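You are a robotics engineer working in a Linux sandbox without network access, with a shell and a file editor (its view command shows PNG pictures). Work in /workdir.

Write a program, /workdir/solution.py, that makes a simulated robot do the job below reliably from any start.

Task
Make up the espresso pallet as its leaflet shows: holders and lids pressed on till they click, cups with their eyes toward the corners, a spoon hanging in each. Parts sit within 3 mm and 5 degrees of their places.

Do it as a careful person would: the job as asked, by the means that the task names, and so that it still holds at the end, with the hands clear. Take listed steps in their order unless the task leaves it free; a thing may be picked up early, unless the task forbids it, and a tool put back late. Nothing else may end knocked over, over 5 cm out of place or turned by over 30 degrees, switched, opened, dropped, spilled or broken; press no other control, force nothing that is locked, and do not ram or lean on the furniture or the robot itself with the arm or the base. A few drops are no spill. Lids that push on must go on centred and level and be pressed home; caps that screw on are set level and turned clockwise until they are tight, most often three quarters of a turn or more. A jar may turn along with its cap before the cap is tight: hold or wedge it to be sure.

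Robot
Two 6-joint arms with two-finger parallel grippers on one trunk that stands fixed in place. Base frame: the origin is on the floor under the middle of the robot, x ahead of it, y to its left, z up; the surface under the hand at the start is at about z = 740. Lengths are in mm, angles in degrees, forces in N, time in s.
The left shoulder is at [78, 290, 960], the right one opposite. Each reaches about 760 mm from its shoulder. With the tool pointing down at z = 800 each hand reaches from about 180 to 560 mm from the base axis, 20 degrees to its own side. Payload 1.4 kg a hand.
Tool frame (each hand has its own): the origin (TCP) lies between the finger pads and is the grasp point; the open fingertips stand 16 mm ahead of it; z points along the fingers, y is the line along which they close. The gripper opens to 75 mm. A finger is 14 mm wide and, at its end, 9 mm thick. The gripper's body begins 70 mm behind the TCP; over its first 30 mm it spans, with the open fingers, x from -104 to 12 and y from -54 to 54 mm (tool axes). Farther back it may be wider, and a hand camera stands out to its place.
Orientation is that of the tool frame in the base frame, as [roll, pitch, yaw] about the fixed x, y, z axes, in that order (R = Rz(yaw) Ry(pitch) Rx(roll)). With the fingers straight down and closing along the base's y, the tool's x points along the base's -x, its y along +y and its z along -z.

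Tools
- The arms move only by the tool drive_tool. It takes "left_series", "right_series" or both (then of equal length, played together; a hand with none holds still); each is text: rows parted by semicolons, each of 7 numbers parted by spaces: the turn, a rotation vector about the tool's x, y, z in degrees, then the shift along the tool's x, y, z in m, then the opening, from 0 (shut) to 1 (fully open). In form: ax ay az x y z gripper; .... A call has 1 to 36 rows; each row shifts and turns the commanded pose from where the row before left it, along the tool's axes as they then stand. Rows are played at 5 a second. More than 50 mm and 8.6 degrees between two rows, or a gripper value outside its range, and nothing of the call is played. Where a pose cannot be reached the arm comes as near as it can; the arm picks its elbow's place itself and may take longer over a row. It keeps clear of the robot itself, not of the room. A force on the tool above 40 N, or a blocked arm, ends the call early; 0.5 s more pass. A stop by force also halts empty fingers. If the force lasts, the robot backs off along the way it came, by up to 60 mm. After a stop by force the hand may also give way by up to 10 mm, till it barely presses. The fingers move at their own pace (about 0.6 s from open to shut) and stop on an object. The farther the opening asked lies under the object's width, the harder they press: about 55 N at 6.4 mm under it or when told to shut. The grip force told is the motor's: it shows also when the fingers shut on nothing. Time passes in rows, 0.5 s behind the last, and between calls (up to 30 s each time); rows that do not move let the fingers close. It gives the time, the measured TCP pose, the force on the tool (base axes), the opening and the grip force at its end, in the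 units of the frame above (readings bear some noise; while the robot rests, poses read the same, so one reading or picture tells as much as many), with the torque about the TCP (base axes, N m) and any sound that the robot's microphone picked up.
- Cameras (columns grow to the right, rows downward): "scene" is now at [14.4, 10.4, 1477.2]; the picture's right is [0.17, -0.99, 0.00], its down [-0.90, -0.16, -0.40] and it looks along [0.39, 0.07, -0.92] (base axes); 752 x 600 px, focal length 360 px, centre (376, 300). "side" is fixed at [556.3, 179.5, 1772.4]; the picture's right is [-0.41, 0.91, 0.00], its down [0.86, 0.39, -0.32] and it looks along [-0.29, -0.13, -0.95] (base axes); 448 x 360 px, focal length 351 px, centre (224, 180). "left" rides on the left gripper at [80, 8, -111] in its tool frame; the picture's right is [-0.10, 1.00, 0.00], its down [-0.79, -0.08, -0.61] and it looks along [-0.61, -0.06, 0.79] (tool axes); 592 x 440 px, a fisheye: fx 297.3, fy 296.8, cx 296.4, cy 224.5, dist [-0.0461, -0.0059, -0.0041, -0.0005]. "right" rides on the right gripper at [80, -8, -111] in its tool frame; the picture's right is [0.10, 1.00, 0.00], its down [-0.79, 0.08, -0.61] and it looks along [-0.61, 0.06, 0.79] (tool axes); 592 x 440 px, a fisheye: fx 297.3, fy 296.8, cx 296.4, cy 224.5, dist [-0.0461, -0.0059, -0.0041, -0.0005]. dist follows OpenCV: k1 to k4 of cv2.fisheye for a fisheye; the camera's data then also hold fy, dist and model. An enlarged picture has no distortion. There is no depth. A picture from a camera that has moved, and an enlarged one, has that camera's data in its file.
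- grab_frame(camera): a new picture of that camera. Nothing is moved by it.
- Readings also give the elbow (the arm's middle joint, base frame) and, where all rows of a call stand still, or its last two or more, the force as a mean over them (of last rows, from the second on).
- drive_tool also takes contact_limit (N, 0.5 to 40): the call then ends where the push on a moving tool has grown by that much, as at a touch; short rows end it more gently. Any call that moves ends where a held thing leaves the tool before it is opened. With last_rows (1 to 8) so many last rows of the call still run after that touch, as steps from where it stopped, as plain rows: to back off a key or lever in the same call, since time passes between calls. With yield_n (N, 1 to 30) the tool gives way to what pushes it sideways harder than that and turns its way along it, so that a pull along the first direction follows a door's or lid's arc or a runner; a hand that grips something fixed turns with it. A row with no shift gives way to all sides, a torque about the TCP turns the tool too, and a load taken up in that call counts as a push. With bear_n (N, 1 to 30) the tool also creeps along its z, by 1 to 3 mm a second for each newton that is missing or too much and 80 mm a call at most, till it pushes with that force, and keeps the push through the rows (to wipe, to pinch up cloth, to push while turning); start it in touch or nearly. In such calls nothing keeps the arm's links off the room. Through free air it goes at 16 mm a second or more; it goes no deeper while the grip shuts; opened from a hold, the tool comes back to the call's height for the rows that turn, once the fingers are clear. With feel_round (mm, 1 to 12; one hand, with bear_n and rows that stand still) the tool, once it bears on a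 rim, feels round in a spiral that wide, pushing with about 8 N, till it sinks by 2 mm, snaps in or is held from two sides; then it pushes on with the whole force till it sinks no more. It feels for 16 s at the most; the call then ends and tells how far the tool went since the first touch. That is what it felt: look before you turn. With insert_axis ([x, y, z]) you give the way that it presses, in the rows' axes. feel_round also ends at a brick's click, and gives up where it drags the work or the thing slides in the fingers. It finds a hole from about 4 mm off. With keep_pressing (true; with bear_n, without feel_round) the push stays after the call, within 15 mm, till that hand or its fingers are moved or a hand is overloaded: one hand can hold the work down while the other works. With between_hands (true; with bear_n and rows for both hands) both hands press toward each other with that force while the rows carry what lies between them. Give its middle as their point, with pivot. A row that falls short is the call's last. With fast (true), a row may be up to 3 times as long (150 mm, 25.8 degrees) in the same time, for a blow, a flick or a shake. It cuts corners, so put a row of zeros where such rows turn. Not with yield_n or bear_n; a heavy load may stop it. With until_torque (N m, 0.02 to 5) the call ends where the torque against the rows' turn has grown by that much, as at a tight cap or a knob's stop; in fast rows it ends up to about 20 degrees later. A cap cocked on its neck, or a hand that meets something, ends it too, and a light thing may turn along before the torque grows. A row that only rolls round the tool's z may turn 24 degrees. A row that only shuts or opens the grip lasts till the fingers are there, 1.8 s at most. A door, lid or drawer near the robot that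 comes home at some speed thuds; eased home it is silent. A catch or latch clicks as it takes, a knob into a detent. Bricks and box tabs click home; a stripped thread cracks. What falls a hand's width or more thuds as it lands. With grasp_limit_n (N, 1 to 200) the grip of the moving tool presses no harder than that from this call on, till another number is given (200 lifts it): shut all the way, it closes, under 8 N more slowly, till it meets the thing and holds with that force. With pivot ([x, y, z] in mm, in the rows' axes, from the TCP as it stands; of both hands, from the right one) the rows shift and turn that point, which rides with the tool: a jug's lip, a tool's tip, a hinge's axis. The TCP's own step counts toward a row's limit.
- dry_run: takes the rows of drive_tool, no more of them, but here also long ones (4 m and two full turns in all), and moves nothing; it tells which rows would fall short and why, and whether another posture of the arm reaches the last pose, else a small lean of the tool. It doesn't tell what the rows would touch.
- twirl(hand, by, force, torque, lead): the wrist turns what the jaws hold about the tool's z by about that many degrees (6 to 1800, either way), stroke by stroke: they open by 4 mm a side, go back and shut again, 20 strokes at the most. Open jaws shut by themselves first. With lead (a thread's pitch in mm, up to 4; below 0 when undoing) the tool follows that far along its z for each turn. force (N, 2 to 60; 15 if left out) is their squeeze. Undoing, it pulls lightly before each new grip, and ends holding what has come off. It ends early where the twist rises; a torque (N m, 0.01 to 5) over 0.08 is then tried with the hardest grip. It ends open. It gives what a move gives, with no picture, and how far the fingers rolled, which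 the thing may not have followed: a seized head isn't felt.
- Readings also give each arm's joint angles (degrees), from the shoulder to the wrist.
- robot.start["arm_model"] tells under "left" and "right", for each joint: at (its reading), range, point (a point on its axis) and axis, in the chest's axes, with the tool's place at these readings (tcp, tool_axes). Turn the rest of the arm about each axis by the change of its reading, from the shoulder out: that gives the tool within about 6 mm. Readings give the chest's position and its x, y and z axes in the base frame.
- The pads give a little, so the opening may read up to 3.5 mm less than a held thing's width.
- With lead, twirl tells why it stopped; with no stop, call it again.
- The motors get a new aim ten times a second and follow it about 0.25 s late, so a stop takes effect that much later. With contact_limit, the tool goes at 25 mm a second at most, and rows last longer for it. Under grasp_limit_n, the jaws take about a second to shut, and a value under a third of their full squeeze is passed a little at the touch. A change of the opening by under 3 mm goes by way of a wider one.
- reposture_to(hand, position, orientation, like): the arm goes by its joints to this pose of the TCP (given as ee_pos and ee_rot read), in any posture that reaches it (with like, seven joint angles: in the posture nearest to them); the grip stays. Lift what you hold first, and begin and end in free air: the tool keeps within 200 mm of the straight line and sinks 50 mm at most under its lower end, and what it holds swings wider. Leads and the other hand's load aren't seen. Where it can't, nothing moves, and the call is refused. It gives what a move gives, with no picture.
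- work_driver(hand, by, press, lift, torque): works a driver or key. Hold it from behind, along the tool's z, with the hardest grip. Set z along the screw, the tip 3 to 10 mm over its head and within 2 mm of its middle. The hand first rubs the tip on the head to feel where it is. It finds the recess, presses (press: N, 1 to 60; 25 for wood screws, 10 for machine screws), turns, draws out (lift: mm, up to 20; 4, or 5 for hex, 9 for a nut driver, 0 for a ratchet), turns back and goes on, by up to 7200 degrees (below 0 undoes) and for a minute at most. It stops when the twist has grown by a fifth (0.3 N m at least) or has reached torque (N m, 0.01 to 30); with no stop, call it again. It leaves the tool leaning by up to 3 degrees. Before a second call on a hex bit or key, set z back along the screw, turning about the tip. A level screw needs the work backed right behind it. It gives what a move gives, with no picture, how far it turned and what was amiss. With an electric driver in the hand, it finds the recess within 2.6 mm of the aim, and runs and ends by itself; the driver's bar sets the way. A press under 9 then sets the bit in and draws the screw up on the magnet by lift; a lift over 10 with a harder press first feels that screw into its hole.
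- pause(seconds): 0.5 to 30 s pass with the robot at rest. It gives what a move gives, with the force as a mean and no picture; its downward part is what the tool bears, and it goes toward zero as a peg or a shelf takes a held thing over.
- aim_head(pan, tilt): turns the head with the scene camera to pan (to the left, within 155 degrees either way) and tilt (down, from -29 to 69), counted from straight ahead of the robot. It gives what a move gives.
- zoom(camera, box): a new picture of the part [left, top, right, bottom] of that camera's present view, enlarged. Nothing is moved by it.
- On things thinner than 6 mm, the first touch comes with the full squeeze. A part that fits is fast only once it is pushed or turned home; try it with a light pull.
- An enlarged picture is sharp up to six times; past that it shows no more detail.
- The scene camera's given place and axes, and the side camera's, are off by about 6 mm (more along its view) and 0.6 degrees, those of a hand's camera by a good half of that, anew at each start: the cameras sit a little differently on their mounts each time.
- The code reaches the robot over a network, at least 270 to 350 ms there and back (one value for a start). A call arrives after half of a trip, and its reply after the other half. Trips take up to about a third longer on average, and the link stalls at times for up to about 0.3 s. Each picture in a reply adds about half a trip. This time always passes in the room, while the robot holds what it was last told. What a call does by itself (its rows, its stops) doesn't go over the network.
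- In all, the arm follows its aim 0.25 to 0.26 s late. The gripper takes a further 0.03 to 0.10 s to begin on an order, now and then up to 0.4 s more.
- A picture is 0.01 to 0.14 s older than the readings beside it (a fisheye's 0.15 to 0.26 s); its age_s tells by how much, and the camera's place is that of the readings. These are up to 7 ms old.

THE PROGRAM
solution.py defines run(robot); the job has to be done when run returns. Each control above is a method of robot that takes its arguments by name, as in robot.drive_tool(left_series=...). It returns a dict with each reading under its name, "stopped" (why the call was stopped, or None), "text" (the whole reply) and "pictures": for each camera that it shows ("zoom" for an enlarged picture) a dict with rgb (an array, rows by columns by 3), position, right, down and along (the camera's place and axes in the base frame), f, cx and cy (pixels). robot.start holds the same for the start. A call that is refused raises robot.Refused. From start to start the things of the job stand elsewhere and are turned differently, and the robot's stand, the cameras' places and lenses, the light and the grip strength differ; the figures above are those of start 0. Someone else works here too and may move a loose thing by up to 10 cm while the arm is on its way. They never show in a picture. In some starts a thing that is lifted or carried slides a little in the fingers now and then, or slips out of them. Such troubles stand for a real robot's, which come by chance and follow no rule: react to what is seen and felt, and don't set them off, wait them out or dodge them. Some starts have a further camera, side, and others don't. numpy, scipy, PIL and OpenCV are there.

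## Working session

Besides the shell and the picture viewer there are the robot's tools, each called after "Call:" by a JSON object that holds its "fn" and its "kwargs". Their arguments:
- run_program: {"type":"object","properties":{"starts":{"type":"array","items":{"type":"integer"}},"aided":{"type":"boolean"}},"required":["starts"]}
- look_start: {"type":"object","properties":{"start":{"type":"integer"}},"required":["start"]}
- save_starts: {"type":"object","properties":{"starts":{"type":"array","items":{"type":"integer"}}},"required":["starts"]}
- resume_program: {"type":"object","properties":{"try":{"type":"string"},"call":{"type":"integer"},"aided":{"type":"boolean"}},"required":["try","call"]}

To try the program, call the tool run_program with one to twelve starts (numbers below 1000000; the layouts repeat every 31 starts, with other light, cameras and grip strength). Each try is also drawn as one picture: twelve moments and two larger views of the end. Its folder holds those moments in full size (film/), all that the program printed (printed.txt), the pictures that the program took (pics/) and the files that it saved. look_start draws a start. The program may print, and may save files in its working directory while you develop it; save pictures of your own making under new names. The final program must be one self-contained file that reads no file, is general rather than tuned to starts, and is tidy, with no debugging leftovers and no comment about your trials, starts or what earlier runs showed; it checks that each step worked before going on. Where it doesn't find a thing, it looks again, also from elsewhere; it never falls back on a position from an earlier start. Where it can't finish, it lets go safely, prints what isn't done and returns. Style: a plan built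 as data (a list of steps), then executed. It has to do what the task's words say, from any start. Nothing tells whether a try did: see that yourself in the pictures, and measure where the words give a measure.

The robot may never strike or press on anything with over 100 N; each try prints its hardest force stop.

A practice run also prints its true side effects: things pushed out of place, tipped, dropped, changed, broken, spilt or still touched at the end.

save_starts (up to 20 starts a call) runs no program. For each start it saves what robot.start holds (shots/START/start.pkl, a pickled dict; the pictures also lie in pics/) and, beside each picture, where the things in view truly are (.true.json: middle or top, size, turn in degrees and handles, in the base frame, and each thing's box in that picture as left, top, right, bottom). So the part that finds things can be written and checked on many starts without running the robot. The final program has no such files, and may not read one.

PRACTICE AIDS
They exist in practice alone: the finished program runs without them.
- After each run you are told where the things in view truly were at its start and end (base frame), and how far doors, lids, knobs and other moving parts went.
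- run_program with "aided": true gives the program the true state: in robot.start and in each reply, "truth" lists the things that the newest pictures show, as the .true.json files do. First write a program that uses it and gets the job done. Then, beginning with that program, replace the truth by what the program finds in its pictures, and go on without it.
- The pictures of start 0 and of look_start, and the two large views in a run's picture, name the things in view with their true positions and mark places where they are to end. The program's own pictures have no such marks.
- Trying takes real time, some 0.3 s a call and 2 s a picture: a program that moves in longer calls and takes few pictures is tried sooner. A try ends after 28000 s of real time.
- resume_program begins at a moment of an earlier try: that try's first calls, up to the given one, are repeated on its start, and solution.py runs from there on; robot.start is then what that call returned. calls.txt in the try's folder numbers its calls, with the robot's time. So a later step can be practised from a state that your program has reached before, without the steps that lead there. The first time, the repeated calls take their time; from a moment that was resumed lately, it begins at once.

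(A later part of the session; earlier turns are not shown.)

View /tmp/m.png

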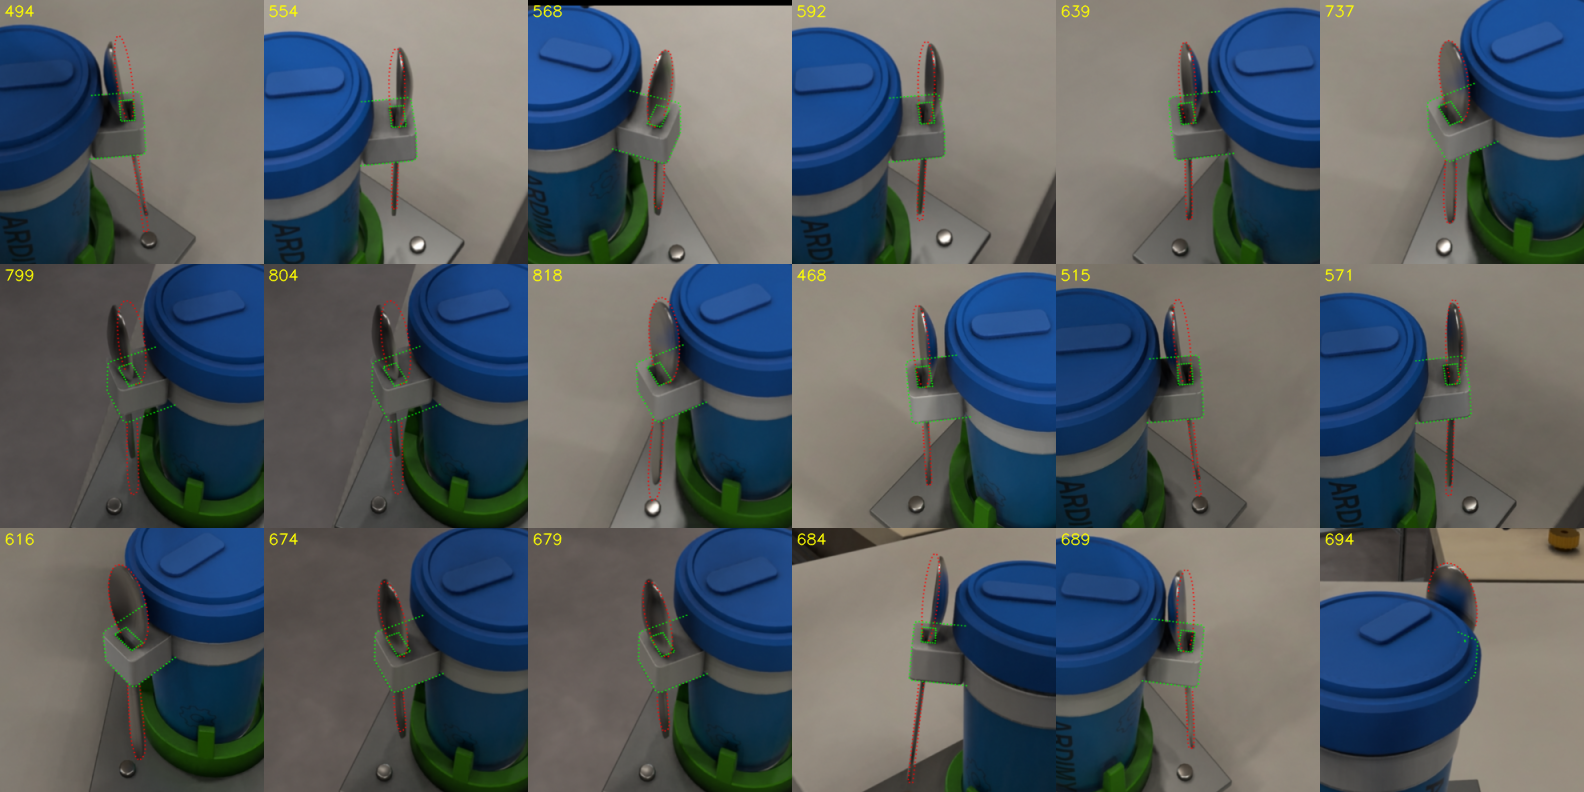

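```bash
cd /workdir && wc -l src/* dev/* && cat src/a_geom.py src/b_vision.py src/c_parts.py
```

```text
     107 src/a_geom.py
     287 src/b_vision.py
     158 src/c_parts.py
     303 src/d_arm.py
     108 src/e_find.py
     119 src/f_bench.py
     238 src/g_plan.py
     309 src/h_work.py
     212 src/i_run.py
      77 dev/an1.py
      26 dev/an2.py
      19 dev/body.py
       4 dev/build.py
      25 dev/cam0.py
      24 dev/cam1.py
   72762 dev/cup.pkl
      19 dev/e1.py
      46 dev/e2.py
      27 dev/e3.py
      24 dev/e4.py
      39 dev/e5.py
      35 dev/e6.py
      33 dev/e7.py
      15 dev/e_common.py
      43 dev/exp_spoon.py
  104172 dev/holder.pkl
     108 dev/hooks.py
      36 dev/kin0.py
      10 dev/lf.py
      31 dev/lib.py
  109676 dev/lid.pkl
      11 dev/mont.py
      34 dev/mv0.py
      56 dev/ov.py
      23 dev/pl1.py
      31 dev/sh1.py
      18 dev/sh2.py
      36 dev/sh3.py
      60 dev/shape.py
       2 dev/show.py
       3 dev/sm.sh
      17 dev/sv1.py
       8 dev/sv2.py
      22 dev/t_eye.py
      28 dev/t_plan.py
      29 dev/t_sp.py
  289470 total
"""Makes up the espresso pallet: holders, cups, lids and spoons, in the leaflet's order.

Parts are found by fitting their outlines to the pictures. Every grasp and every placing is
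aimed with the hand's own camera from close by, and is checked before the next step begins.
Lengths are in mm, angles in degrees, poses are 4 x 4 matrices in the base frame.
"""
import functools
import itertools
import math
import re
from dataclasses import dataclass, field, replace

import cv2
import numpy as np
from scipy.optimize import least_squares
from scipy.spatial import ConvexHull
from scipy.spatial.distance import cdist

cv2.setNumThreads(1)
inv = np.linalg.inv
norm = np.linalg.norm
SAME = np.eye(4)


class Trouble(Exception):
    """A step did not work as it should."""


# ---------------------------------------------------------------- poses

def shift(x=0.0, y=0.0, z=0.0):
    pose = SAME.copy()
    pose[:3, 3] = x, y, z
    return pose


def turn(axis, degrees):
    """A turn about the x (0), y (1) or z (2) axis."""
    c, s = math.cos(math.radians(degrees)), math.sin(math.radians(degrees))
    i, j = (axis + 1) % 3, (axis + 2) % 3
    pose = SAME.copy()
    pose[i, i], pose[i, j], pose[j, i], pose[j, j] = c, -s, s, c
    return pose


def standing(x, y, z, yaw=0.0):
    return shift(x, y, z) @ turn(2, yaw)


def from_twist(twist):
    """The pose made of a shift and a rotation vector."""
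    pose = shift(*twist[:3])
    pose[:3, :3] = cv2.Rodrigues(np.radians(np.array(twist[3:6], float)))[0]
    return pose


def to_twist(pose):
    r = pose[:3, :3]
    sines = np.array([r[2, 1] - r[1, 2], r[0, 2] - r[2, 0], r[1, 0] - r[0, 1]]) / 2
    angle = math.atan2(norm(sines), (np.trace(r) - 1) / 2)
    vector = cv2.Rodrigues(r.copy())[0].ravel() if angle > 3 else sines / np.sinc(angle / math.pi)
    return np.r_[pose[:3, 3], np.degrees(vector)]


def between(a, b, share):
    pose = a @ from_twist(to_twist(inv(a) @ b) * share)
    pose[:3, 3] = a[:3, 3] + share * (b[:3, 3] - a[:3, 3])
    return pose


def apply(pose, points):
    return np.asarray(points, float) @ pose[:3, :3].T + pose[:3, 3]


def unit(vectors):
    return vectors / (norm(vectors, axis=-1, keepdims=True) + 1e-12)


def wrap(angle, period=360.0):
    return (angle + period / 2) % period - period / 2


def bearing(vector):
    return math.degrees(math.atan2(vector[1], vector[0]))


def yaw_of(pose):
    return bearing(pose[:3, 0])


def tilt_of(pose):
    return math.degrees(math.acos(np.clip(pose[2, 2], -1, 1)))


def apart(a, b):
    """The level distance between two poses."""
    return norm(a[:2, 3] - b[:2, 3])


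def raised(pose, height):
    return shift(z=height) @ pose


def levelled(pose, height):
    return standing(*pose[:2, 3], height, yaw_of(pose))


# ---------------------------------------------------------------- pictures and outline fitting

class Solid:
    """A convex piece of a thing, or a flat mark on it.

    `cue` tells how its outline shows (see Picture.contrast); None gives no outline.
    Pieces of one `blend` run into each other unseen. `step` spaces the outline's samples.
    """

    def __init__(self, points, cue=None, blend=None, step=2.0, flat=False):
        self.points = np.asarray(points, float)
        self.cue, self.blend, self.step = cue, blend, step
        self.middle = self.points.mean(0)
        self.radius = norm(self.points - self.middle, axis=1).max()
        self.planes = None
        if not flat:
            planes = ConvexHull(self.points[::1 + len(self.points) // 130 * 2]).equations
            self.planes = planes[np.unique(planes.round(2), axis=0, return_index=True)[1]]

    def outline(self, eye):
        """Points along the outline seen from `eye`, and the outline's direction at each."""
        view = unit(self.middle - eye)
        across = unit(np.cross(view, np.eye(3)[np.argmin(abs(view))]))
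        rays = self.points - eye
        flat = rays @ np.c_[across, np.cross(view, across)] * norm(self.middle - eye)
        flat /= np.maximum(rays @ view, 1.0)[:, None]
        ring = cv2.convexHull(flat.astype(np.float32), returnPoints=False).ravel()
        ring = np.r_[ring, ring[0]]
        run = np.r_[0, np.cumsum(norm(np.diff(flat[ring], axis=0), axis=1))]
        count = max(6, int(run[-1] / self.step))
        at = (np.arange(count) + 0.5) * run[-1] / count
        k = np.clip(np.searchsorted(run, at) - 1, 0, len(ring) - 2)
        sides = self.points[ring[k + 1]] - self.points[ring[k]]
        share = (at - run[k]) / (run[k + 1] - run[k] + 1e-9)
        return self.points[ring[k]] + sides * share[:, None], unit(sides)

    def crossing(self, eye, points, margin):
        """How far toward each point (1 = at it) the ray from `eye` enters; inf for a miss."""
        rays = points - eye
        entry = np.full(len(points), np.inf)
        near = norm(np.cross(unit(rays), self.middle - eye), axis=1) < self.radius + margin + 1
        if near.any():
            slope = rays[near] @ self.planes[:, :3].T + 1e-12
            t = (margin - self.planes[:, 3] - self.planes[:, :3] @ eye) / slope
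            first, last = np.where(slope < 0, t, 0).max(1), np.where(slope > 0, t, np.inf).min(1)
            entry[near] = np.where(first < last, first, np.inf)
        return entry

    def distance(self, points):
        return (points @ self.planes[:, :3].T + self.planes[:, 3]).max(1)


def lathe(profile, x=0.0, y=0.0, count=61):
    """Points on a round body; the profile lists (radius, height)."""
    angles = np.arange(count) * 2 * math.pi / count
    return np.vstack([np.c_[x + r * np.cos(angles), y + r * np.sin(angles), np.full(count, z)]
                      for r, z in profile])


def box(xs, ys, zs):
    return np.array(list(itertools.product(xs, ys, zs)), float)


def placed(solids, pose=np.eye(4)):
    return [(solid, pose) for solid in solids]


def sample(image, pixels):
    return cv2.remap(image, np.ascontiguousarray(pixels, np.float32), None, cv2.INTER_LINEAR,
                     borderMode=cv2.BORDER_REPLICATE)


def silent(model):
    """The pieces as things in the way, with no outline of their own."""
    return [(Solid(solid.points), at) for solid, at in model if solid.planes is not None]


CUES = ('green', 'blue', 'dark', 'light', 'pale', 'any')
SUM = np.ones(3, np.float32)


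@dataclass
class Fit:
    """A pose found in a picture. `score` is the share of the outline in view that matched."""
    pose: np.ndarray
    score: float = 0.0
    matched: int = 0
    spread: np.ndarray = field(default_factory=lambda: np.full(6, np.inf))


class Picture:
    """A picture with its lens; `pose` is where the camera is taken to be."""

    def __init__(self, data):
        self.image = cv2.GaussianBlur(np.asarray(data['rgb'], np.float32), (0, 0), 0.7)
        self.grains, self.blanked = {}, False
        self.size = np.array(self.image.shape[1::-1])
        self.focal = np.array([data['f'], data.get('fy', data['f'])])
        self.centre = np.array([data['cx'], data['cy']]) - 0.5
        self.dist = data['dist'] if data.get('model') == 'fisheye' else None
        u, _, v = np.linalg.svd(np.array([data['right'], data['down'], data['along']], float).T)
        self.pose = shift(*data['position'])
        self.pose[:3, :3] = u @ v

    def bent(self, angle):
        return 1 + sum(k * angle ** (2 * i + 2) for i, k in enumerate(self.dist))

    def project(self, points):
        local = apply(inv(self.pose), points)
        if self.dist is None:
            scale = 1 / np.maximum(local[..., 2], 1e-3)
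        else:
            radius = norm(local[..., :2], axis=-1) + 1e-9
            angle = np.minimum(np.arctan2(radius, local[..., 2]), 1.4)
            scale = angle * self.bent(angle) / radius
        return local[..., :2] * scale[..., None] * self.focal + self.centre

    def on_level(self, pixels, z):
        """Where the pixels' rays meet the level plane at height z."""
        flat = (np.asarray(pixels, float) - self.centre) / self.focal
        if self.dist is not None:
            angle = radius = norm(flat, axis=-1, keepdims=True) + 1e-9
            for _ in range(8):
                angle = radius / self.bent(angle)
            flat = flat * np.tan(angle) / radius
        rays = np.concatenate([flat, np.ones_like(flat[..., :1])], -1) @ self.pose[:3, :3].T
        return self.pose[:3, 3] + rays * (z - self.pose[2, 3]) / np.minimum(rays[..., 2:], -1e-3)

    def shows(self, pixels, margin=3):
        u, v = np.moveaxis(abs(pixels - self.size / 2), -1, 0)
        inside = (u < self.size[0] / 2 - margin) & (v < self.size[1] / 2 - margin)
        if self.dist is not None:
            inside &= norm(pixels - self.centre, axis=-1) < 0.96 * self.focal[0]
        return inside

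    def scale_at(self, point):
        """Pixels to the mm."""
        return self.focal[0] / norm(point - self.pose[:3, 3])

    @staticmethod
    def green(colours):
        r, g, b = np.moveaxis(colours, -1, 0)
        return (g - np.maximum(r, b)) / (g + 15)

    @staticmethod
    def blue(colours):
        return (colours[..., 2] - colours[..., 0]) / (colours[..., 2] + 15)

    @staticmethod
    def unshaded(colours):
        """The colours of a blue thing, as if it were evenly lit."""
        return colours * 400 / (colours[..., 2:] + 1)

    def contrast(self, inner, outer, cues):
        """From 0 to 1: how well the colours on an outline's two sides suit its cue."""
        inside, outside = inner @ SUM, outer @ SUM
        light = (inside - outside) / (np.maximum(inside, outside) + 45)
        green = self.green(inner) - self.green(outer)
        blue = self.blue(inner) - self.blue(outer)
        pale = self.unshaded(inner)[..., 0] - self.unshaded(outer)[..., 0]
        either = np.maximum(abs(light) / 0.1, abs(blue) / 0.25)
        return np.choose(cues, [green / 0.2, blue / 0.3, -light / 0.2, light / 0.1, pale / 14,
                                either]).clip(0, 1)

    def outline(self, model, pose, hiders=()):
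        """The model's outline in view, in its own frame: points, directions, insides, cues."""
        eye = apply(inv(pose), self.pose[:3, 3])
        parts = []
        for index, (solid, at) in enumerate(model):
            if solid.cue:
                points, along = solid.outline(apply(inv(at), eye))
                same = [*apply(at, solid.middle), CUES.index(solid.cue), index]
                parts.append(np.c_[apply(at, points), along @ at[:3, :3].T, [same] * len(points)])
        rows = np.vstack(parts)
        rows = rows[self.shows(self.project(apply(pose, rows[:, :3])))]
        points, owners = rows[:, :3], rows[:, 10].astype(int)
        seen = np.ones(len(rows), bool)
        front = 1 - 1 / norm(points - eye, axis=1)
        names = np.array([solid.blend for solid, _ in model], object)[owners]
        flat = np.array([solid.planes is None for solid, _ in model])[owners]
        for index, (solid, at) in enumerate(model):
            if solid.planes is not None:
                entry = solid.crossing(apply(inv(at), eye), apply(inv(at), points), -0.15)
                blends = (names == solid.blend) & (solid.blend is not None)
                seen &= (owners == index) | (blends & flat) | ~(entry < np.where(blends, np.inf, front))
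        for solid, at in hiders:
            if solid.planes is not None:
                local = inv(at) @ pose
                seen &= solid.crossing(apply(local, eye), apply(local, points), 1.5) > 1
        return points[seen], rows[seen, 3:6], rows[seen, 6:9], rows[seen, 9].astype(int)

    def normals(self, pose, points, along, insides):
        """The outline's pixels and its outward normals there."""
        pixels = self.project(apply(pose, points))
        normals = unit(self.project(apply(pose, points + 0.2 * along)) - pixels)[:, ::-1] * [1, -1]
        outward = np.sum(normals * (pixels - self.project(apply(pose, insides))), 1)
        return pixels, normals * np.where(outward < 0, -1, 1)[:, None]

    def blank(self, solid):
        """Wipes out a thing that stands in front of the camera, so that its edges do not count."""
        mask = np.zeros(self.image.shape[:2], np.uint8)
        cv2.fillConvexPoly(mask, cv2.convexHull(self.project(solid.points).astype(np.int32)), 1)
        self.blanked = cv2.dilate(mask, np.ones((9, 9))) > 0

    def grain(self, blur):
        """The edges' direction at each pixel, as cosine and sine of twice its angle."""
        if blur not in self.grains:
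            level = np.log(self.image + 15)
            gx, gy = (cv2.Sobel(level, -1, i, 1 - i) / 8 for i in (1, 0))
            sums = np.dstack([(gx * gx - gy * gy) @ SUM, 2 * gx * gy @ SUM, (gx * gx + gy * gy) @ SUM])
            sums[self.blanked] = 0
            sums = cv2.GaussianBlur(sums, (0, 0), blur)
            self.grains[blur] = sums[..., :2] / (sums[..., 2:] + 0.0001 / blur)
        return self.grains[blur]

    def scan(self, model, pose, offsets, hiders=(), gap=1.5, samples=110):
        """How well the outline fits with the model shifted by each offset (base axes)."""
        points, along, insides, cues = self.outline(model, pose, hiders)
        if len(points) < 8:
            return np.zeros(len(offsets))
        keep = np.unique(np.linspace(0, len(points) - 1, samples).astype(int))
        normals = self.normals(pose, points[keep], along[keep], insides[keep])[1]
        plain = cues[keep] == CUES.index('any')
        x, y = normals[plain].T
        scores = np.zeros(len(offsets))
        for i in range(0, len(offsets), 500):
            pixels = self.project(apply(pose, points[keep]) + offsets[i:i + 500, None])
            fits = np.zeros(pixels.shape[:2])
            if plain.any():
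                grain = sample(self.grain(round(gap * 1.5) / 2), pixels[:, plain])
                fits[:, plain] = grain[..., 0] * (x * x - y * y) + grain[..., 1] * 2 * x * y
            if not plain.all():
                sides = [sample(self.image, (pixels + k * normals)[:, ~plain]) for k in (-gap, gap)]
                fits[:, ~plain] = self.contrast(*sides, cues[keep][~plain])
            scores[i:i + 500] = (fits * self.shows(pixels)).mean(1)
        return scores * len(points) / (len(points) + 8)

    def edges(self, pixels, normals, cues, reach):
        """Along each normal: how far off the best edge lies, and how clear it is."""
        steps = np.arange(-round(2 * reach) - 5, round(2 * reach) + 6) / 2
        colours = sample(self.image, pixels[:, None] + normals[:, None] * steps[:, None])
        pale = cues == CUES.index('pale')
        colours[pale] = self.unshaded(colours[pale])
        slope = norm(colours[:, 2:] - colours[:, :-2], axis=-1)[:, 2:-2]
        middle = slope[:, 1:-1]
        suits = self.contrast(colours[:, :-8], colours[:, 8:], cues[:, None])
        peaks = (middle >= slope[:, :-2]) & (middle >= slope[:, 2:])
        clear = peaks * suits * middle / (middle + 8)
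        best = np.argmax(clear / (1 + 0.6 * (steps[4:-4] / reach) ** 2), 1)
        rows = np.arange(len(best))
        a, b, c = (slope[rows, best + i] for i in range(3))
        return steps[4:-4][best] + (0.25 * (a - c) / (a - 2 * b + c - 1e-6)).clip(-0.3, 0.3), \
            clear[rows, best]

    def fit(self, model, guess, doubt, hiders=(), reach=4.0, frame=None):
        """The pose near `guess` at which the model's outline lies on the picture's edges.

        `doubt` gives the guess's uncertainty along and about the axes of `frame`.
        """
        frame = shift(*guess[:3, 3]) if frame is None else frame
        twist, prior = np.zeros(6), np.diag(1 / np.square(np.array(doubt, float)))
        scale, local = self.scale_at(frame[:3, 3]), inv(frame) @ guess

        def pose_at(t):
            return frame @ from_twist(t) @ local

        last = max(2.5, 0.9 * scale)
        for width in np.geomspace(max(reach * scale, last), last, 4):
            pose = pose_at(twist)
            points, along, insides, cues = self.outline(model, pose, hiders)
            if len(points) < 12:
                return Fit(guess)
            pixels, normals = self.normals(pose, points, along, insides)
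            gaps, clear = self.edges(pixels, normals, cues, width)
            slopes = np.stack([np.sum((self.project(apply(pose_at(twist + d), points)) - pixels)
                                      * normals, 1) / 0.01 for d in np.eye(6) * 0.01], 1)
            step = np.zeros(6)
            for soft in np.geomspace(width, width / 3.5, 6):
                weights = clear * (clear > 0.15) / (1 + ((gaps - slopes @ step) / soft) ** 2) ** 2
                weight = slopes.T * weights @ slopes / (2 * soft) ** 2
                pull = slopes.T * weights @ gaps / (2 * soft) ** 2
                step = np.linalg.solve(weight + prior, pull - prior @ twist)
            twist = twist + step
        good = (clear > 0.15) & (abs(gaps - slopes @ step) < last / 2)
        return Fit(pose_at(twist), good.mean(), good.sum(), np.sqrt(np.diag(inv(weight + prior))))


# ---------------------------------------------------------------- the parts' shapes
# A part's frame lies in the middle of its underside, x toward its eye or tab. A spoon's
# lies in the middle of its bowl, x across the bowl's flat. The plate's lies on its top.

TABLE = 740.0
PLATE_TOP = TABLE + 27.0
STUD = 43.0                         # from the plate's middle lines
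HOLDER_FLOOR = 5.0
LID_SEAT = 67.5                     # a lid's lower edge over the cup's foot
EYE = shift(37.1, 0, 64.1)          # the mouth of the slot, in the cup's frame
HANG = 13.3                         # a hanging bowl's middle over the slot's mouth
SPOON_TIP = 66.9                    # under the bowl's middle
RACK_SLOTS = [shift(0, y, 62.0 + HANG) for y in (-57, -19, 19, 57)]
SIGNS = list(itertools.product((1, -1), repeat=2))

HOLDER_RING = placed([Solid(lathe([(28, 0), (28, 11.4)]), 'green', 'holder')])
HOLDER_LINES = placed([Solid(lathe([(22.55, 11.7)]), 'any', 'holder', flat=True),
                       Solid(lathe([(5.4, HOLDER_FLOOR - 0.4)]), 'any', 'holder', 1, flat=True)])
PRONG = Solid(np.r_[box((22.6, 28), (-2.85, 2.85), (11.3,)), box((22.2,), (-2.85, 2.85), (19.8,)),
                    box((24.6, 26.7), (-2.85, 2.85), (24.7,))], 'green', 'holder', 1.5)
PRONGS = [(PRONG, turn(2, 90 * k)) for k in range(4)]

CUP_BODY = placed([
    Solid(lathe([(19.9, 2), (24.05, 51.9)]), 'blue'),
    Solid(lathe([(24.8, 51.9), (25.8, 64.1)]), 'any', step=3),
    Solid(lathe([(24.85, 64.1), (26, 77.7), (25.7, 78)]), 'any', step=3),
    Solid(lathe([(24.25, 78.1)]), 'dark', flat=True)])
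CUP_EYE = placed([
    Solid(np.r_[box((22, 41.3), (-7.9, 7.9), (51.9, 64.1)), box((42.3,), (-6.9, 6.9), (51.9, 64.1))],
          'any', step=1.2),
    Solid(box((34.75, 39.45), (-4.4, 4.4), (64.2,)), 'dark', step=0.8, flat=True)])

LID_BODY = placed([Solid(lathe([(29.45, 0), (29.5, 11), (27.8, 12.9)]), 'blue', 'lid'),
                   Solid(lathe([(26, 11), (26, 14.7)]), 'blue', 'lid')])
LID_TAB = placed([Solid(np.vstack([lathe([(r, 15.9)], x, y * side, 16) for side in (1, -1)
                                   for r, x, y in ((2.4, -1.55, 2.6), (4.6, 16.35, 0.4))]),
                        'pale', step=0.8, flat=True)])

BOWL = Solid(np.vstack([lathe([(math.cos(a), math.sin(a))], count=16)
                        for a in np.linspace(-1.45, 1.45, 19)]) * [2.5, 9.8, 15.1],
             'any', 'spoon', 1.2)
HANDLE = Solid(np.vstack([box((-0.8, 0.8), (-w, w), (z,)) for w, z in
                          ((1.7, -14), (3.1, -50), (3.2, -57), (2.75, -62.4), (0.9, -SPOON_TIP))]),
               'any', 'spoon', 1.2)

RACK_FRAME = placed([
    Solid(box((-10.3, 10.3), (-76, 76), (50.2, 62)), 'any', step=5),
    Solid(box((-17.9, 17.9), (-81.9, 81.9), (0, 5.5)), 'any', step=5),
    Solid(box((-31.6, 31.6), (-69.8, 69.8), (-0.5, 4.2)), 'dark', step=5),
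    *(Solid(box((-11.6, 11.6), (76.2 * s, 81.9 * s), (5.5, 62)), 'any', step=5) for s in (1, -1))])

PLATE_SHEET = placed([Solid(box((-84.6, 84.6), (-84.6, 84.6), (-0.5, 0)), 'any', step=4)])
STUD_HEAD = Solid(lathe([(5, 0), (5, 3), (3.8, 4)], count=24), 'any', step=1.5)
SCREW_HEAD = Solid(lathe([(3.2, 0), (3, 1.6)], count=16), 'any', step=2)
PLATE_HEADS = [(head, shift(i * at, j * at)) for i, j in SIGNS
               for head, at in ((STUD_HEAD, STUD), (SCREW_HEAD, 72))]


LEAFLET_SHEET = [(Solid(box((0, 2), (-214, 214), (0, 304)), 'light', step=10), turn(1, 30))]
LEAFLET_STAND = placed([Solid(np.r_[box((-8, 170), (-222, 222), (0,)),
                                    box((146, 170), (-222, 222), (268,))])])
BOARD_EDGE = np.array([150.0, 860.0])                       # x and z; the board carries the arms
BOARD = placed([Solid(box((-80, BOARD_EDGE[0] + 6), (-450, 450), (790, BOARD_EDGE[1])))])


@dataclass(eq=False)
class Kind:
    """What parts of one sort have in common."""
    name: str
    body: list                      # the pieces that show where it is
    marks: list                     # the pieces that show how it is turned
    bulk: list                      # plain shapes round it, to keep clear of
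    period: float                   # the turn after which it looks the same
    middle: float                   # the height of its middle
    radius: float                   # of a ball round that middle
    count: int = 4
    foot: float = TABLE             # the height of its frame when it stands on the table
    width: float = 0.0              # across the grip
    tips: float = 0.0               # how far down the fingertips go to grip it
    rough: list = None              # the pieces to search the bench for, if not the body
    lines: list = ()                # more of its edges, for the last touch to a fit

    def __post_init__(self):
        self.rough = self.rough or self.body
        self.whole = self.body + self.marks + list(self.lines)
        self.marks_alone = silent(self.body) + self.marks
        self.skin = np.vstack([apply(at, solid.points[::1 + len(solid.points) // 70])
                               for solid, at in self.bulk])


HOLDER = Kind('holder', HOLDER_RING, PRONGS, placed([Solid(lathe([(28.5, 0), (28.5, 25)], count=20))]),
              period=90, middle=10, radius=33, width=56, tips=3.7, lines=HOLDER_LINES)
CUP = Kind('cup', CUP_BODY, CUP_EYE,
           placed([Solid(lathe([(20, 0), (26, 60), (26, 78)], count=20)), CUP_EYE[0][0]]),
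           period=360, middle=45, radius=50, width=51, tips=57)
LID = Kind('lid', LID_BODY, LID_TAB, placed([Solid(lathe([(29.5, 0), (29.5, 12), (26, 15.5)], count=20))]),
           period=360, middle=8, radius=31, width=59, tips=4)
SPOON = Kind('spoon', placed([BOWL, HANDLE]), [], placed([BOWL, HANDLE]), period=180, middle=-26,
             radius=43, width=19, tips=-7, rough=placed([Solid(BOWL.points, 'dark', step=4)]))
RACK = Kind('rack', RACK_FRAME, [], RACK_FRAME, period=180, middle=45, radius=95, count=1,
            rough=RACK_FRAME[:3])
PLATE = Kind('plate', PLATE_SHEET + PLATE_HEADS, [],
             placed([Solid(box((-85, 85), (-85, 85), (-27, -2)))]) + PLATE_HEADS[::2],
             period=90, middle=0, radius=120, count=1, foot=PLATE_TOP, rough=PLATE_SHEET)
LEAFLET = Kind('leaflet', LEAFLET_SHEET, [], LEAFLET_STAND, period=360, middle=130, radius=300, count=1)


class Part:
    """A thing on the bench. It moves with its `base`, a part or an arm, if it has one."""

    def __init__(self, kind, offset=SAME, base=None):
        self.kind, self.offset, self.base = kind, offset, base
        self.seat = offset              # where it was meant to sit on its base
        self.lost = base is None        # its place is not known
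        self.fast = False               # it has snapped on its base
        self.handled = False            # it has been in a hand
        self.wanted = False             # it is where it belongs

    def rest(self, pose, base):
        self.base, self.lost = base, False
        self.offset = pose if base is None else inv(base.pose) @ pose

    @property
    def pose(self):
        return self.offset if self.base is None else self.base.pose @ self.offset

    @pose.setter
    def pose(self, pose):
        self.rest(pose, self.base)

    @property
    def root(self):
        return self.base.root if isinstance(self.base, Part) else self

    @property
    def middle(self):
        return apply(self.pose, [0, 0, self.kind.middle])


def moved(model, pose):
    return [(solid, pose @ at) for solid, at in model]


def bulk_of(parts):
    return [piece for part in parts for piece in moved(part.kind.bulk, part.pose)]


def gaps(points, solids, enough=30.0):
    """How far each point is from the nearest of the solids, up to `enough`."""
    least = np.full(len(points), enough)
    middles = np.array([at[:3, :3] @ solid.middle + at[:3, 3] for solid, at in solids])
    nears = cdist(middles, points) < np.array([[solid.radius + enough] for solid, _ in solids])
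    for i in np.flatnonzero(nears.any(1)):
        (solid, at), near = solids[i], nears[i]
        least[near] = np.minimum(least[near], solid.distance((points[near] - at[:3, 3]) @ at[:3, :3]))
    return least
```

```bash
cd /workdir && cat src/d_arm.py src/e_find.py
```

```text
# ---------------------------------------------------------------- the arms

SIDES = {'left': 1, 'right': -1}
SHOULDER = np.array([60.0, 300.0, 960.0])
UPPER_ARM, FOREARM, BEND, WRIST = 264.0, 252.24, 13.76, 74.0
WRIST_TO_TCP = np.array([44.2, 0.0, 166.3])
JOINT_RANGES = np.array([[-148, 173], [-88, 118], [BEND + 9, 175], [-88, 88], [2, 178], [-118, 118]])
ERROR_SIZES = np.array([1.5, 1.5, 1.5, 3, 3, 3, 12, 10, 4, 0.4, 0.4, 0.4])
VIEW_NOISE = np.array([1.2, 1.2, 1.2, 0.3, 0.3, 0.3])
DOWN = np.diag([-1.0, 1.0, -1.0, 1.0])
CAMERA_AT = np.array([80.0, 0.0, -111.0])
FULL_OPENING = 75.0
TIP = 17.5                          # how far the fingers reach beyond the TCP
FINGER = [(16, -4.5, 6.5, 2.6), (2, -16.2, 7.3, 4.4), (-15, -27.2, 8.7, 6.8),
          (-40, -44, 9.5, 16.6), (-72, -80, 11, 24)]            # z, least x, most x, thickness
PALM = Solid(box((-104, 12), (-58, 58), (-105, -68)))


def finger_pieces(side):
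    rings = [box((x0, x1), (-0.4 * side, (t - 0.4) * side), (z,)) for z, x0, x1, t in FINGER]
    return [Solid(np.r_[a, b], 'dark' if a[0, 2] > -20 else None, 'finger', 1.5)
            for a, b in zip(rings, rings[1:])]


FINGERS = {side: finger_pieces(side) for side in (1, -1)}
FINGER_SKIN = np.vstack([
    box(np.linspace(min(-7, np.interp(-z, [-16, 15, 72], [-4.5, -30, -85])), 7 + (16 - z) / 18, 6),
        (0, np.interp(-z, [-16, 15, 72], [8, 9, 22])), (z,)) for z in np.arange(TIP, -72, -7.0)])
HAND_SKIN = np.vstack([
    box(np.linspace(-104, 12, 9), np.linspace(-56, 56, 9), (-70, -100)),
    lathe([(45, z) for z in range(-120, -260, -25)], -44, 0, 14),
    CAMERA_AT + box((-20, 0, 20), (-26, -9, 9, 26), (-25, -5, 15)),
    box((25, 45), (-15, 15), (-115, -140))])


def hand_model(opening):
    return [(solid, shift(y=side * opening / 2)) for side in FINGERS for solid in FINGERS[side]] \
        + placed([PALM])


def hand_skin(opening):
    """Points all over the hand, in the tool's frame."""
    finger = FINGER_SKIN + [0, opening / 2, 0]
    return np.vstack([finger, finger * [1, -1, 1], HAND_SKIN])


def hand_pose(point, heading=0.0, pitch=0.0):
    """Fingers down, the camera looking toward `heading`; `pitch` points the fingers ahead."""
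    return standing(*point, heading) @ turn(1, -pitch) @ DOWN


def heading_of(tool):
    return bearing(tool[:3, 1]) - 90


def forward(side, q):
    return (standing(*SHOULDER * [1, side, 1], -side * q[0]) @ shift(x=20) @ turn(1, q[1])
            @ shift(z=UPPER_ARM) @ turn(1, q[2] - BEND) @ shift(z=FOREARM) @ turn(1, q[3] + BEND)
            @ shift(z=WRIST) @ turn(0, side * (90 - q[4])) @ turn(2, -side * q[5])
            @ shift(*WRIST_TO_TCP))


def inverse(side, pose):
    """The joint angles for a pose of the tool; the elbow is straight where it is too far."""
    x, y, z = pose[:3, 3] - pose[:3, :3] @ WRIST_TO_TCP - SHOULDER * [1, side, 1]
    swing = math.atan2(y, x)
    ahead = math.cos(swing) * pose[0, :3] + math.sin(swing) * pose[1, :3]
    aside = math.cos(swing) * pose[1, :3] - math.sin(swing) * pose[0, :3]
    dip = math.atan2(ahead[2], pose[2, 2]) % (2 * math.pi)
    out, up = math.hypot(x, y) - 20 - WRIST * math.sin(dip), z - WRIST * math.cos(dip)
    cosine = (out ** 2 + up ** 2 - UPPER_ARM ** 2 - FOREARM ** 2) / (2 * UPPER_ARM * FOREARM)
    elbow = math.acos(max(-1, min(1, cosine)))
    shoulder = math.atan2(out, up) - math.atan2(FOREARM * math.sin(elbow),
                                                UPPER_ARM + FOREARM * math.cos(elbow))
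    return np.degrees([-side * swing, shoulder, elbow, dip - shoulder - elbow,
                       side * math.asin(max(-1, min(1, aside[2]))),
                       -side * math.atan2(aside[0], aside[1])]) + [0, 0, BEND, -BEND, 90, 0]


def joint_room(q):
    return np.minimum(q - JOINT_RANGES[:, 0], JOINT_RANGES[:, 1] - q).min()


def body_room(side, pose):
    """How far the hand and wrist keep from the board and from the arm's own foot."""
    balls = apply(pose, [(0, 0, 0), (-44, 0, -85), (-44, 0, -154)])
    board = np.hypot(*np.maximum(balls[:, [0, 2]] - BOARD_EDGE, 0).T) - [20, 90, 115]
    foot = balls - SHOULDER * [1, side, 1]
    foot[:, 2] = np.maximum(foot[:, 2], 0)
    return min(board.min(), (norm(foot, axis=1) - [50, 140, 170]).min())


class Arm:
    """One arm. Poses are true ones: the readings are put right by what calibration found."""

    def __init__(self, robot, name):
        self.robot, self.name, self.side = robot, name, SIDES[name]
        self.errors = np.zeros(12)          # joint offsets, shift of the base, turn of the camera
        self.heard = ''
        self.take(robot.start)
        self.aim = self.read
        self.trail = SAME                   # from the reading to the aim, in free air
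        self.opening = self.width
        self.lens = Picture(robot.start['pictures'][name])
        self.given_mount = inv(self.read) @ self.lens.pose
        self.mount_shift = np.zeros(3)
        self.views = []                     # pairs of a reading and the camera's true pose
        self.load = None

    def take(self, reply):
        roll, pitch, yaw = reply[self.name + '_ee_rot']
        self.read = standing(*reply[self.name + '_ee_pos'], yaw) @ turn(1, pitch) @ turn(0, roll)
        self.width = reply[self.name + '_grip_width']
        self.push = reply[self.name + '_ft_force'][2]
        self.elbow = np.array(reply[self.name + '_elbow'])
        self.listen(reply)

    def listen(self, reply):
        self.heard += ' '.join(re.findall(r'heard: .*', reply.get('text', '')))

    def corrected(self, read, errors):
        nominal = inverse(self.side, read)
        return (shift(*errors[6:9]) @ forward(self.side, nominal + errors[:6])
                @ inv(forward(self.side, nominal)) @ read)

    def mount(self, errors):
        """The camera in the tool's frame; it is turned about the fingertips, which it sees."""
        return (shift(z=8) @ from_twist([0, 0, 0, *errors[9:]]) @ shift(z=-8)
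                @ shift(*self.mount_shift) @ self.given_mount)

    @property
    def pose(self):
        return self.corrected(self.read, self.errors)

    @property
    def heading(self):
        return heading_of(self.pose)

    def joints(self, pose):
        return inverse(self.side, shift(*-self.errors[6:9]) @ pose) - self.errors[:6]

    def as_read(self, pose):
        guess = forward(self.side, self.joints(pose))
        return guess @ inv(self.corrected(guess, self.errors)) @ pose

    def pose_of(self, q):
        return shift(*self.errors[6:9]) @ forward(self.side, q + self.errors[:6])

    def room(self, pose):
        """Degrees left to the nearest end of a joint; below 0 the pose is out of reach."""
        q = self.joints(pose)
        return min(joint_room(q), q[2] + self.errors[2] - JOINT_RANGES[2, 0])

    def body_room(self, pose):
        return body_room(self.side, forward(self.side, self.joints(pose)))

    def nearest(self, pose):
        """Joint angles well within their ranges that come near the pose."""
        return np.clip(self.joints(pose), JOINT_RANGES[:, 0] + 4, JOINT_RANGES[:, 1] - 4)

    def swing(self, start, end):
        """Poses on the way that the joints take from one pose to another."""
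        a, b = self.nearest(start), self.nearest(end)
        return [self.pose_of(q) for q in np.linspace(a, b, 2 + int(abs(b - a).max() / 4))]

    def reaches(self, pose):
        """Asks the robot whether its own body is in the way of that pose."""
        ahead = hand_pose((400, 200 * self.side, 950))
        aims = [self.as_read(p) for p in self.swing(self.pose, ahead)[::6] + [ahead]
                + self.swing(ahead, pose)[::6] + [pose]]
        rows = self.series(aims, 1000, 180)
        text = self.robot.dry_run(**{self.name + '_series': ';'.join(rows)})['text']
        return not re.search(rf'short: row [\d, ]*\b{len(rows)} ', text)

    def series(self, aims, mm, degrees):
        """The rows that lead through the aims."""
        rows, last = [], self.aim
        for aim in aims:
            whole, start = to_twist(inv(last) @ aim), last
            count = max(1, math.ceil(max(norm(whole[:3]) / mm, norm(whole[3:]) / degrees)))
            for i in range(1, count + 1):
                then = between(start, aim, i / count)
                step, last = to_twist(inv(last) @ then), then
                numbers = [*step[3:], *step[:3] / 1000, min(1, self.opening / FULL_OPENING)]
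                rows.append(' '.join(f'{number:.6f}' for number in numbers))
        return rows

    def drive(self, aims, mm=45.0, degrees=8.0, **options):
        """Plays a motion. Returns why it ended early, or None."""
        rows, start = self.series(aims, mm, degrees), self.aim
        self.aim = aims[-1]
        for i in range(0, len(rows), 36):
            try:
                reply = self.robot.drive_tool(**{self.name + '_series': ';'.join(rows[i:i + 36])}, **options)
            except self.robot.Refused as refusal:
                self.aim = self.read
                raise Trouble(f'a motion was refused: {refusal}') from refusal
            self.take(reply)
            reason = reply['stopped'] or ('out of reach' in reply['text'] and 'out of reach')
            if reason and "row's line" in reason:
                line = (self.aim - start)[:3, 3]
                self.aim = between(start, self.aim, (self.read - start)[:3, 3] @ line / (line @ line))
            elif reason:
                self.aim = self.read
            if reason:
                return reason
        return None

    def go(self, aims, mm=45.0, degrees=8.0):
        """Goes through free air, comes to rest, and notes how far the soft joints trail."""
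        near = norm(to_twist(inv(self.aim) @ aims[-1])) < 45
        reason = self.drive(aims + aims[-1:], mm, degrees)
        if reason:
            raise Trouble(f'the {self.name} arm was stopped: {reason}')
        self.trail = between(self.trail, inv(self.read) @ self.aim, 0.5 if near else 1)

    def follow(self, poses):
        self.go([self.as_read(pose) for pose in poses])
        if norm(to_twist(self.trail)) > 8:
            self.aim, self.trail = self.read, SAME
        self.settle(poses[-1], 5, tries=1)

    def aim_for(self, pose):
        return self.as_read(pose) @ self.trail

    def step_to(self, pose):
        self.go([self.aim_for(pose)], 11, 4)

    def lift(self, height):
        self.step_to(raised(self.pose, height))

    def settle(self, pose, within, tries=2):
        """Goes to a pose near by, unless it is there."""
        for _ in range(tries):
            miss = to_twist(inv(self.pose) @ pose)
            if max(norm(miss[:3]), norm(miss[3:])) > within:
                self.step_to(pose)

    def wait(self):
        self.take(self.robot.pause(seconds=0.5))

    def set_opening(self, opening, **options):
        self.opening = opening
        return self.drive([self.aim], **options)

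    def hiders(self):
        """The hand, as it stands in the camera's way."""
        return moved(hand_model(self.width), self.pose)

    def limbs(self):
        """The whole arm, roughly, as it stands in the head's way."""
        joints = [SHOULDER * [1, self.side, 1], self.elbow, *apply(self.pose, [-WRIST_TO_TCP, (0, 0, -50)])]
        cube = box(*[(-75, 75)] * 3)
        return placed([Solid(np.r_[a + cube, b + cube]) for a, b in zip(joints, joints[1:])])

    def holds(self):
        """Whether the fingers are as far apart as on what they should hold."""
        return self.load is not None and -6 < self.width - self.load.kind.width < 4

    def find_fingers(self, picture):
        """Learns where the camera sits, from the open fingers in its picture."""
        picture.pose = self.mount(self.errors)
        fit = picture.fit(hand_model(self.width), np.eye(4), (4, 4, 4, 0.01, 0.01, 0.01), reach=6)
        picture.pose = self.pose @ inv(fit.pose) @ picture.pose
        return self.mount_shift - fit.pose[:3, 3], fit.score

    def calibrate(self, camera):
        """Takes in one more true pose of the camera, and finds the errors that suit them all."""
        self.views.append((self.read, camera))

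        def misses(errors):
            mount = self.mount(errors)
            return np.concatenate([errors / ERROR_SIZES] + [
                to_twist(inv(self.corrected(read, errors)) @ seen @ inv(mount)) / VIEW_NOISE
                for read, seen in self.views])

        self.errors = least_squares(misses, self.errors, loss='soft_l1', f_scale=2, max_nfev=15).x

    def look(self, points=None, size=0.0):
        """A picture of the hand's camera: all of it, or enlarged round the points."""
        self.lens.pose = self.pose @ self.mount(self.errors)
        frame = None if points is None else frame_round(self.lens, points, size)
        if frame and frame[2] - frame[0] < 400:
            reply, name = self.robot.zoom(camera=self.name, box=frame), 'zoom'
        else:
            reply, name = self.robot.grab_frame(camera=self.name), self.name
        self.listen(reply)
        picture = Picture(reply['pictures'][name])
        self.read = picture.pose @ inv(self.given_mount)
        picture.pose = self.pose @ self.mount(self.errors)
        return picture


def frame_round(picture, points, size):
    """The square of the picture that shows the points with `size` mm to spare."""
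    points = np.atleast_2d(points)
    pixels = picture.project(points)
    half = np.ptp(pixels, axis=0).max() / 2 + size * picture.scale_at(points.mean(0))
    half = np.clip(half, 50, picture.size.min() / 2)
    middle = np.clip((pixels.min(0) + pixels.max(0)) / 2, half, picture.size - half)
    return [int(value) for value in (*(middle - half), *(middle + half))]


# ---------------------------------------------------------------- finding things in pictures

def grid(reach, step):
    ticks = np.arange(-round(reach / step), round(reach / step) + 1) * step
    return box(ticks, ticks, (0,))


def best_shift(picture, model, guesses, reach, hiders=(), axes=np.eye(3)):
    """Of the guesses, each shifted by up to `reach` along two axes, the one that fits best."""
    step = max(1.0, reach / 12)
    offsets = grid(reach, step) @ axes
    gap = max(1.5, 0.8 * step * picture.scale_at(guesses[0][:3, 3]))
    scores = np.array([picture.scan(model, guess, offsets, hiders, gap) for guess in guesses])
    i, j = np.unravel_index(np.argmax(scores - 0.02 * norm(offsets, axis=1) / reach), scores.shape)
    return shift(*offsets[j]) @ guesses[i]


def turns_of(pose, angles):
    return [pose @ turn(2, angle) for angle in angles]


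def leans(angles):
    return [turn(1, angle) for angle in angles]


def locate(picture, model, guess, frame, reach, doubt, hiders, variants=(SAME,)):
    """Fits a model that may be `reach` from the guess any way, and turned in `frame` as the variants are."""
    view = unit(frame[:3, 3] - picture.pose[:3, 3])
    across = unit(np.cross(view, picture.pose[:3, 1]))
    fits = []
    for variant in variants:
        guesses = [shift(*depth * reach * view) @ frame @ variant @ inv(frame) @ guess
                   for depth in ((0, -0.5, 0.5) if reach > 10 else (0,))]
        pose = best_shift(picture, model, guesses, reach, hiders, np.array([across, np.cross(view, across), view]))
        for width in (5, 2.5) if reach > 10 else (2.5,):
            fit = picture.fit(model, pose, doubt, hiders, width, pose @ inv(guess) @ frame)
            pose = fit.pose
        fits.append(fit)
    return max(fits, key=lambda fit: fit.matched / (fit.matched + 6) * fit.score)


def best_turn(picture, kind, pose, span, hiders=()):
    """The pose, turned by up to `span` to where the marks fit best."""
    gap = max(1.5, 0.8 * picture.scale_at(pose[:3, 3]))
    return max(turns_of(pose, np.arange(-span, span + 1, 3.0)),
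               key=lambda p: picture.scan(kind.marks_alone, p, np.zeros((1, 3)), hiders, gap)[0])


def fit_turn(picture, kind, pose, span, hiders):
    """The pose, turned just as the marks show; None where too little of them is to be seen."""
    near = best_turn(picture, kind, pose, span, hiders)
    fit = picture.fit(kind.marks_alone, near, (0.4, 0.4, 0.01, 0.01, 0.01, 4), hiders, 1.5, near)
    if fit.score < 0.55 or fit.matched < 24 or fit.spread[5] > 1.6:
        return None
    return pose @ turn(2, yaw_of(inv(pose) @ fit.pose))


def candidates(picture, model, yaws, spots, step):
    """Those of the spots, `step` apart, where the model may stand; best first."""
    spots = spots[picture.shows(picture.project(spots))]
    tiles = np.unique(spots // 200, axis=0, return_inverse=True)[1].ravel()
    found = []
    for tile in range(tiles.max(initial=-1) + 1):
        here = spots[tiles == tile]
        middle = here.mean(0)
        gap = max(1.5, 0.7 * step * picture.scale_at(middle))
        for yaw in yaws:
            scores = picture.scan(model, standing(*middle, yaw), here - middle, gap=gap, samples=44)
            found += [(scores[i], standing(*here[i], yaw)) for i in np.argsort(-scores)[:120]
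                      if scores[i] > 0.3]
    kept = []
    for _, pose in sorted(found, key=lambda item: -item[0]):
        if len(kept) < 16 and all(apart(pose, other) > 35 for other in kept):
            kept.append(pose)
    return kept


def fit_standing(picture, kind, model, guess, reach, hiders):
    """Fits a part that stands level, up to `reach` from the guess and turned any way."""
    pose = best_shift(picture, model, turns_of(guess, (0,) if kind.marks else (0, -2, 2, -4, 4)), reach, hiders)
    fit = picture.fit(model, pose, (4, 4, 15, 0.01, 0.01, 0.01 if kind.marks else 4), hiders,
                      max(2.5, kind.radius / 25))
    if kind.marks and fit.matched:
        pose = best_turn(picture, kind, fit.pose, kind.period / 2, hiders)
        fit.pose = picture.fit(kind.whole, pose, (1, 1, 1, 0.01, 0.01, 3), hiders, 1.5).pose
    return fit


class Head:
    """The scene camera."""

    def __init__(self, robot):
        self.robot = robot
        self.lens = Picture(robot.start['pictures']['scene'])
        self.error = np.eye(4)

    def look(self, points=None, size=0.0):
        if points is None:
            data = self.robot.grab_frame(camera='scene')['pictures']['scene']
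        else:
            data = self.robot.zoom(camera='scene',
                                   box=frame_round(self.lens, points, size))['pictures']['zoom']
        picture = Picture(data)
        picture.pose = self.lens.pose = self.error @ picture.pose
        picture.blank(BOARD[0][0])
        return picture
```

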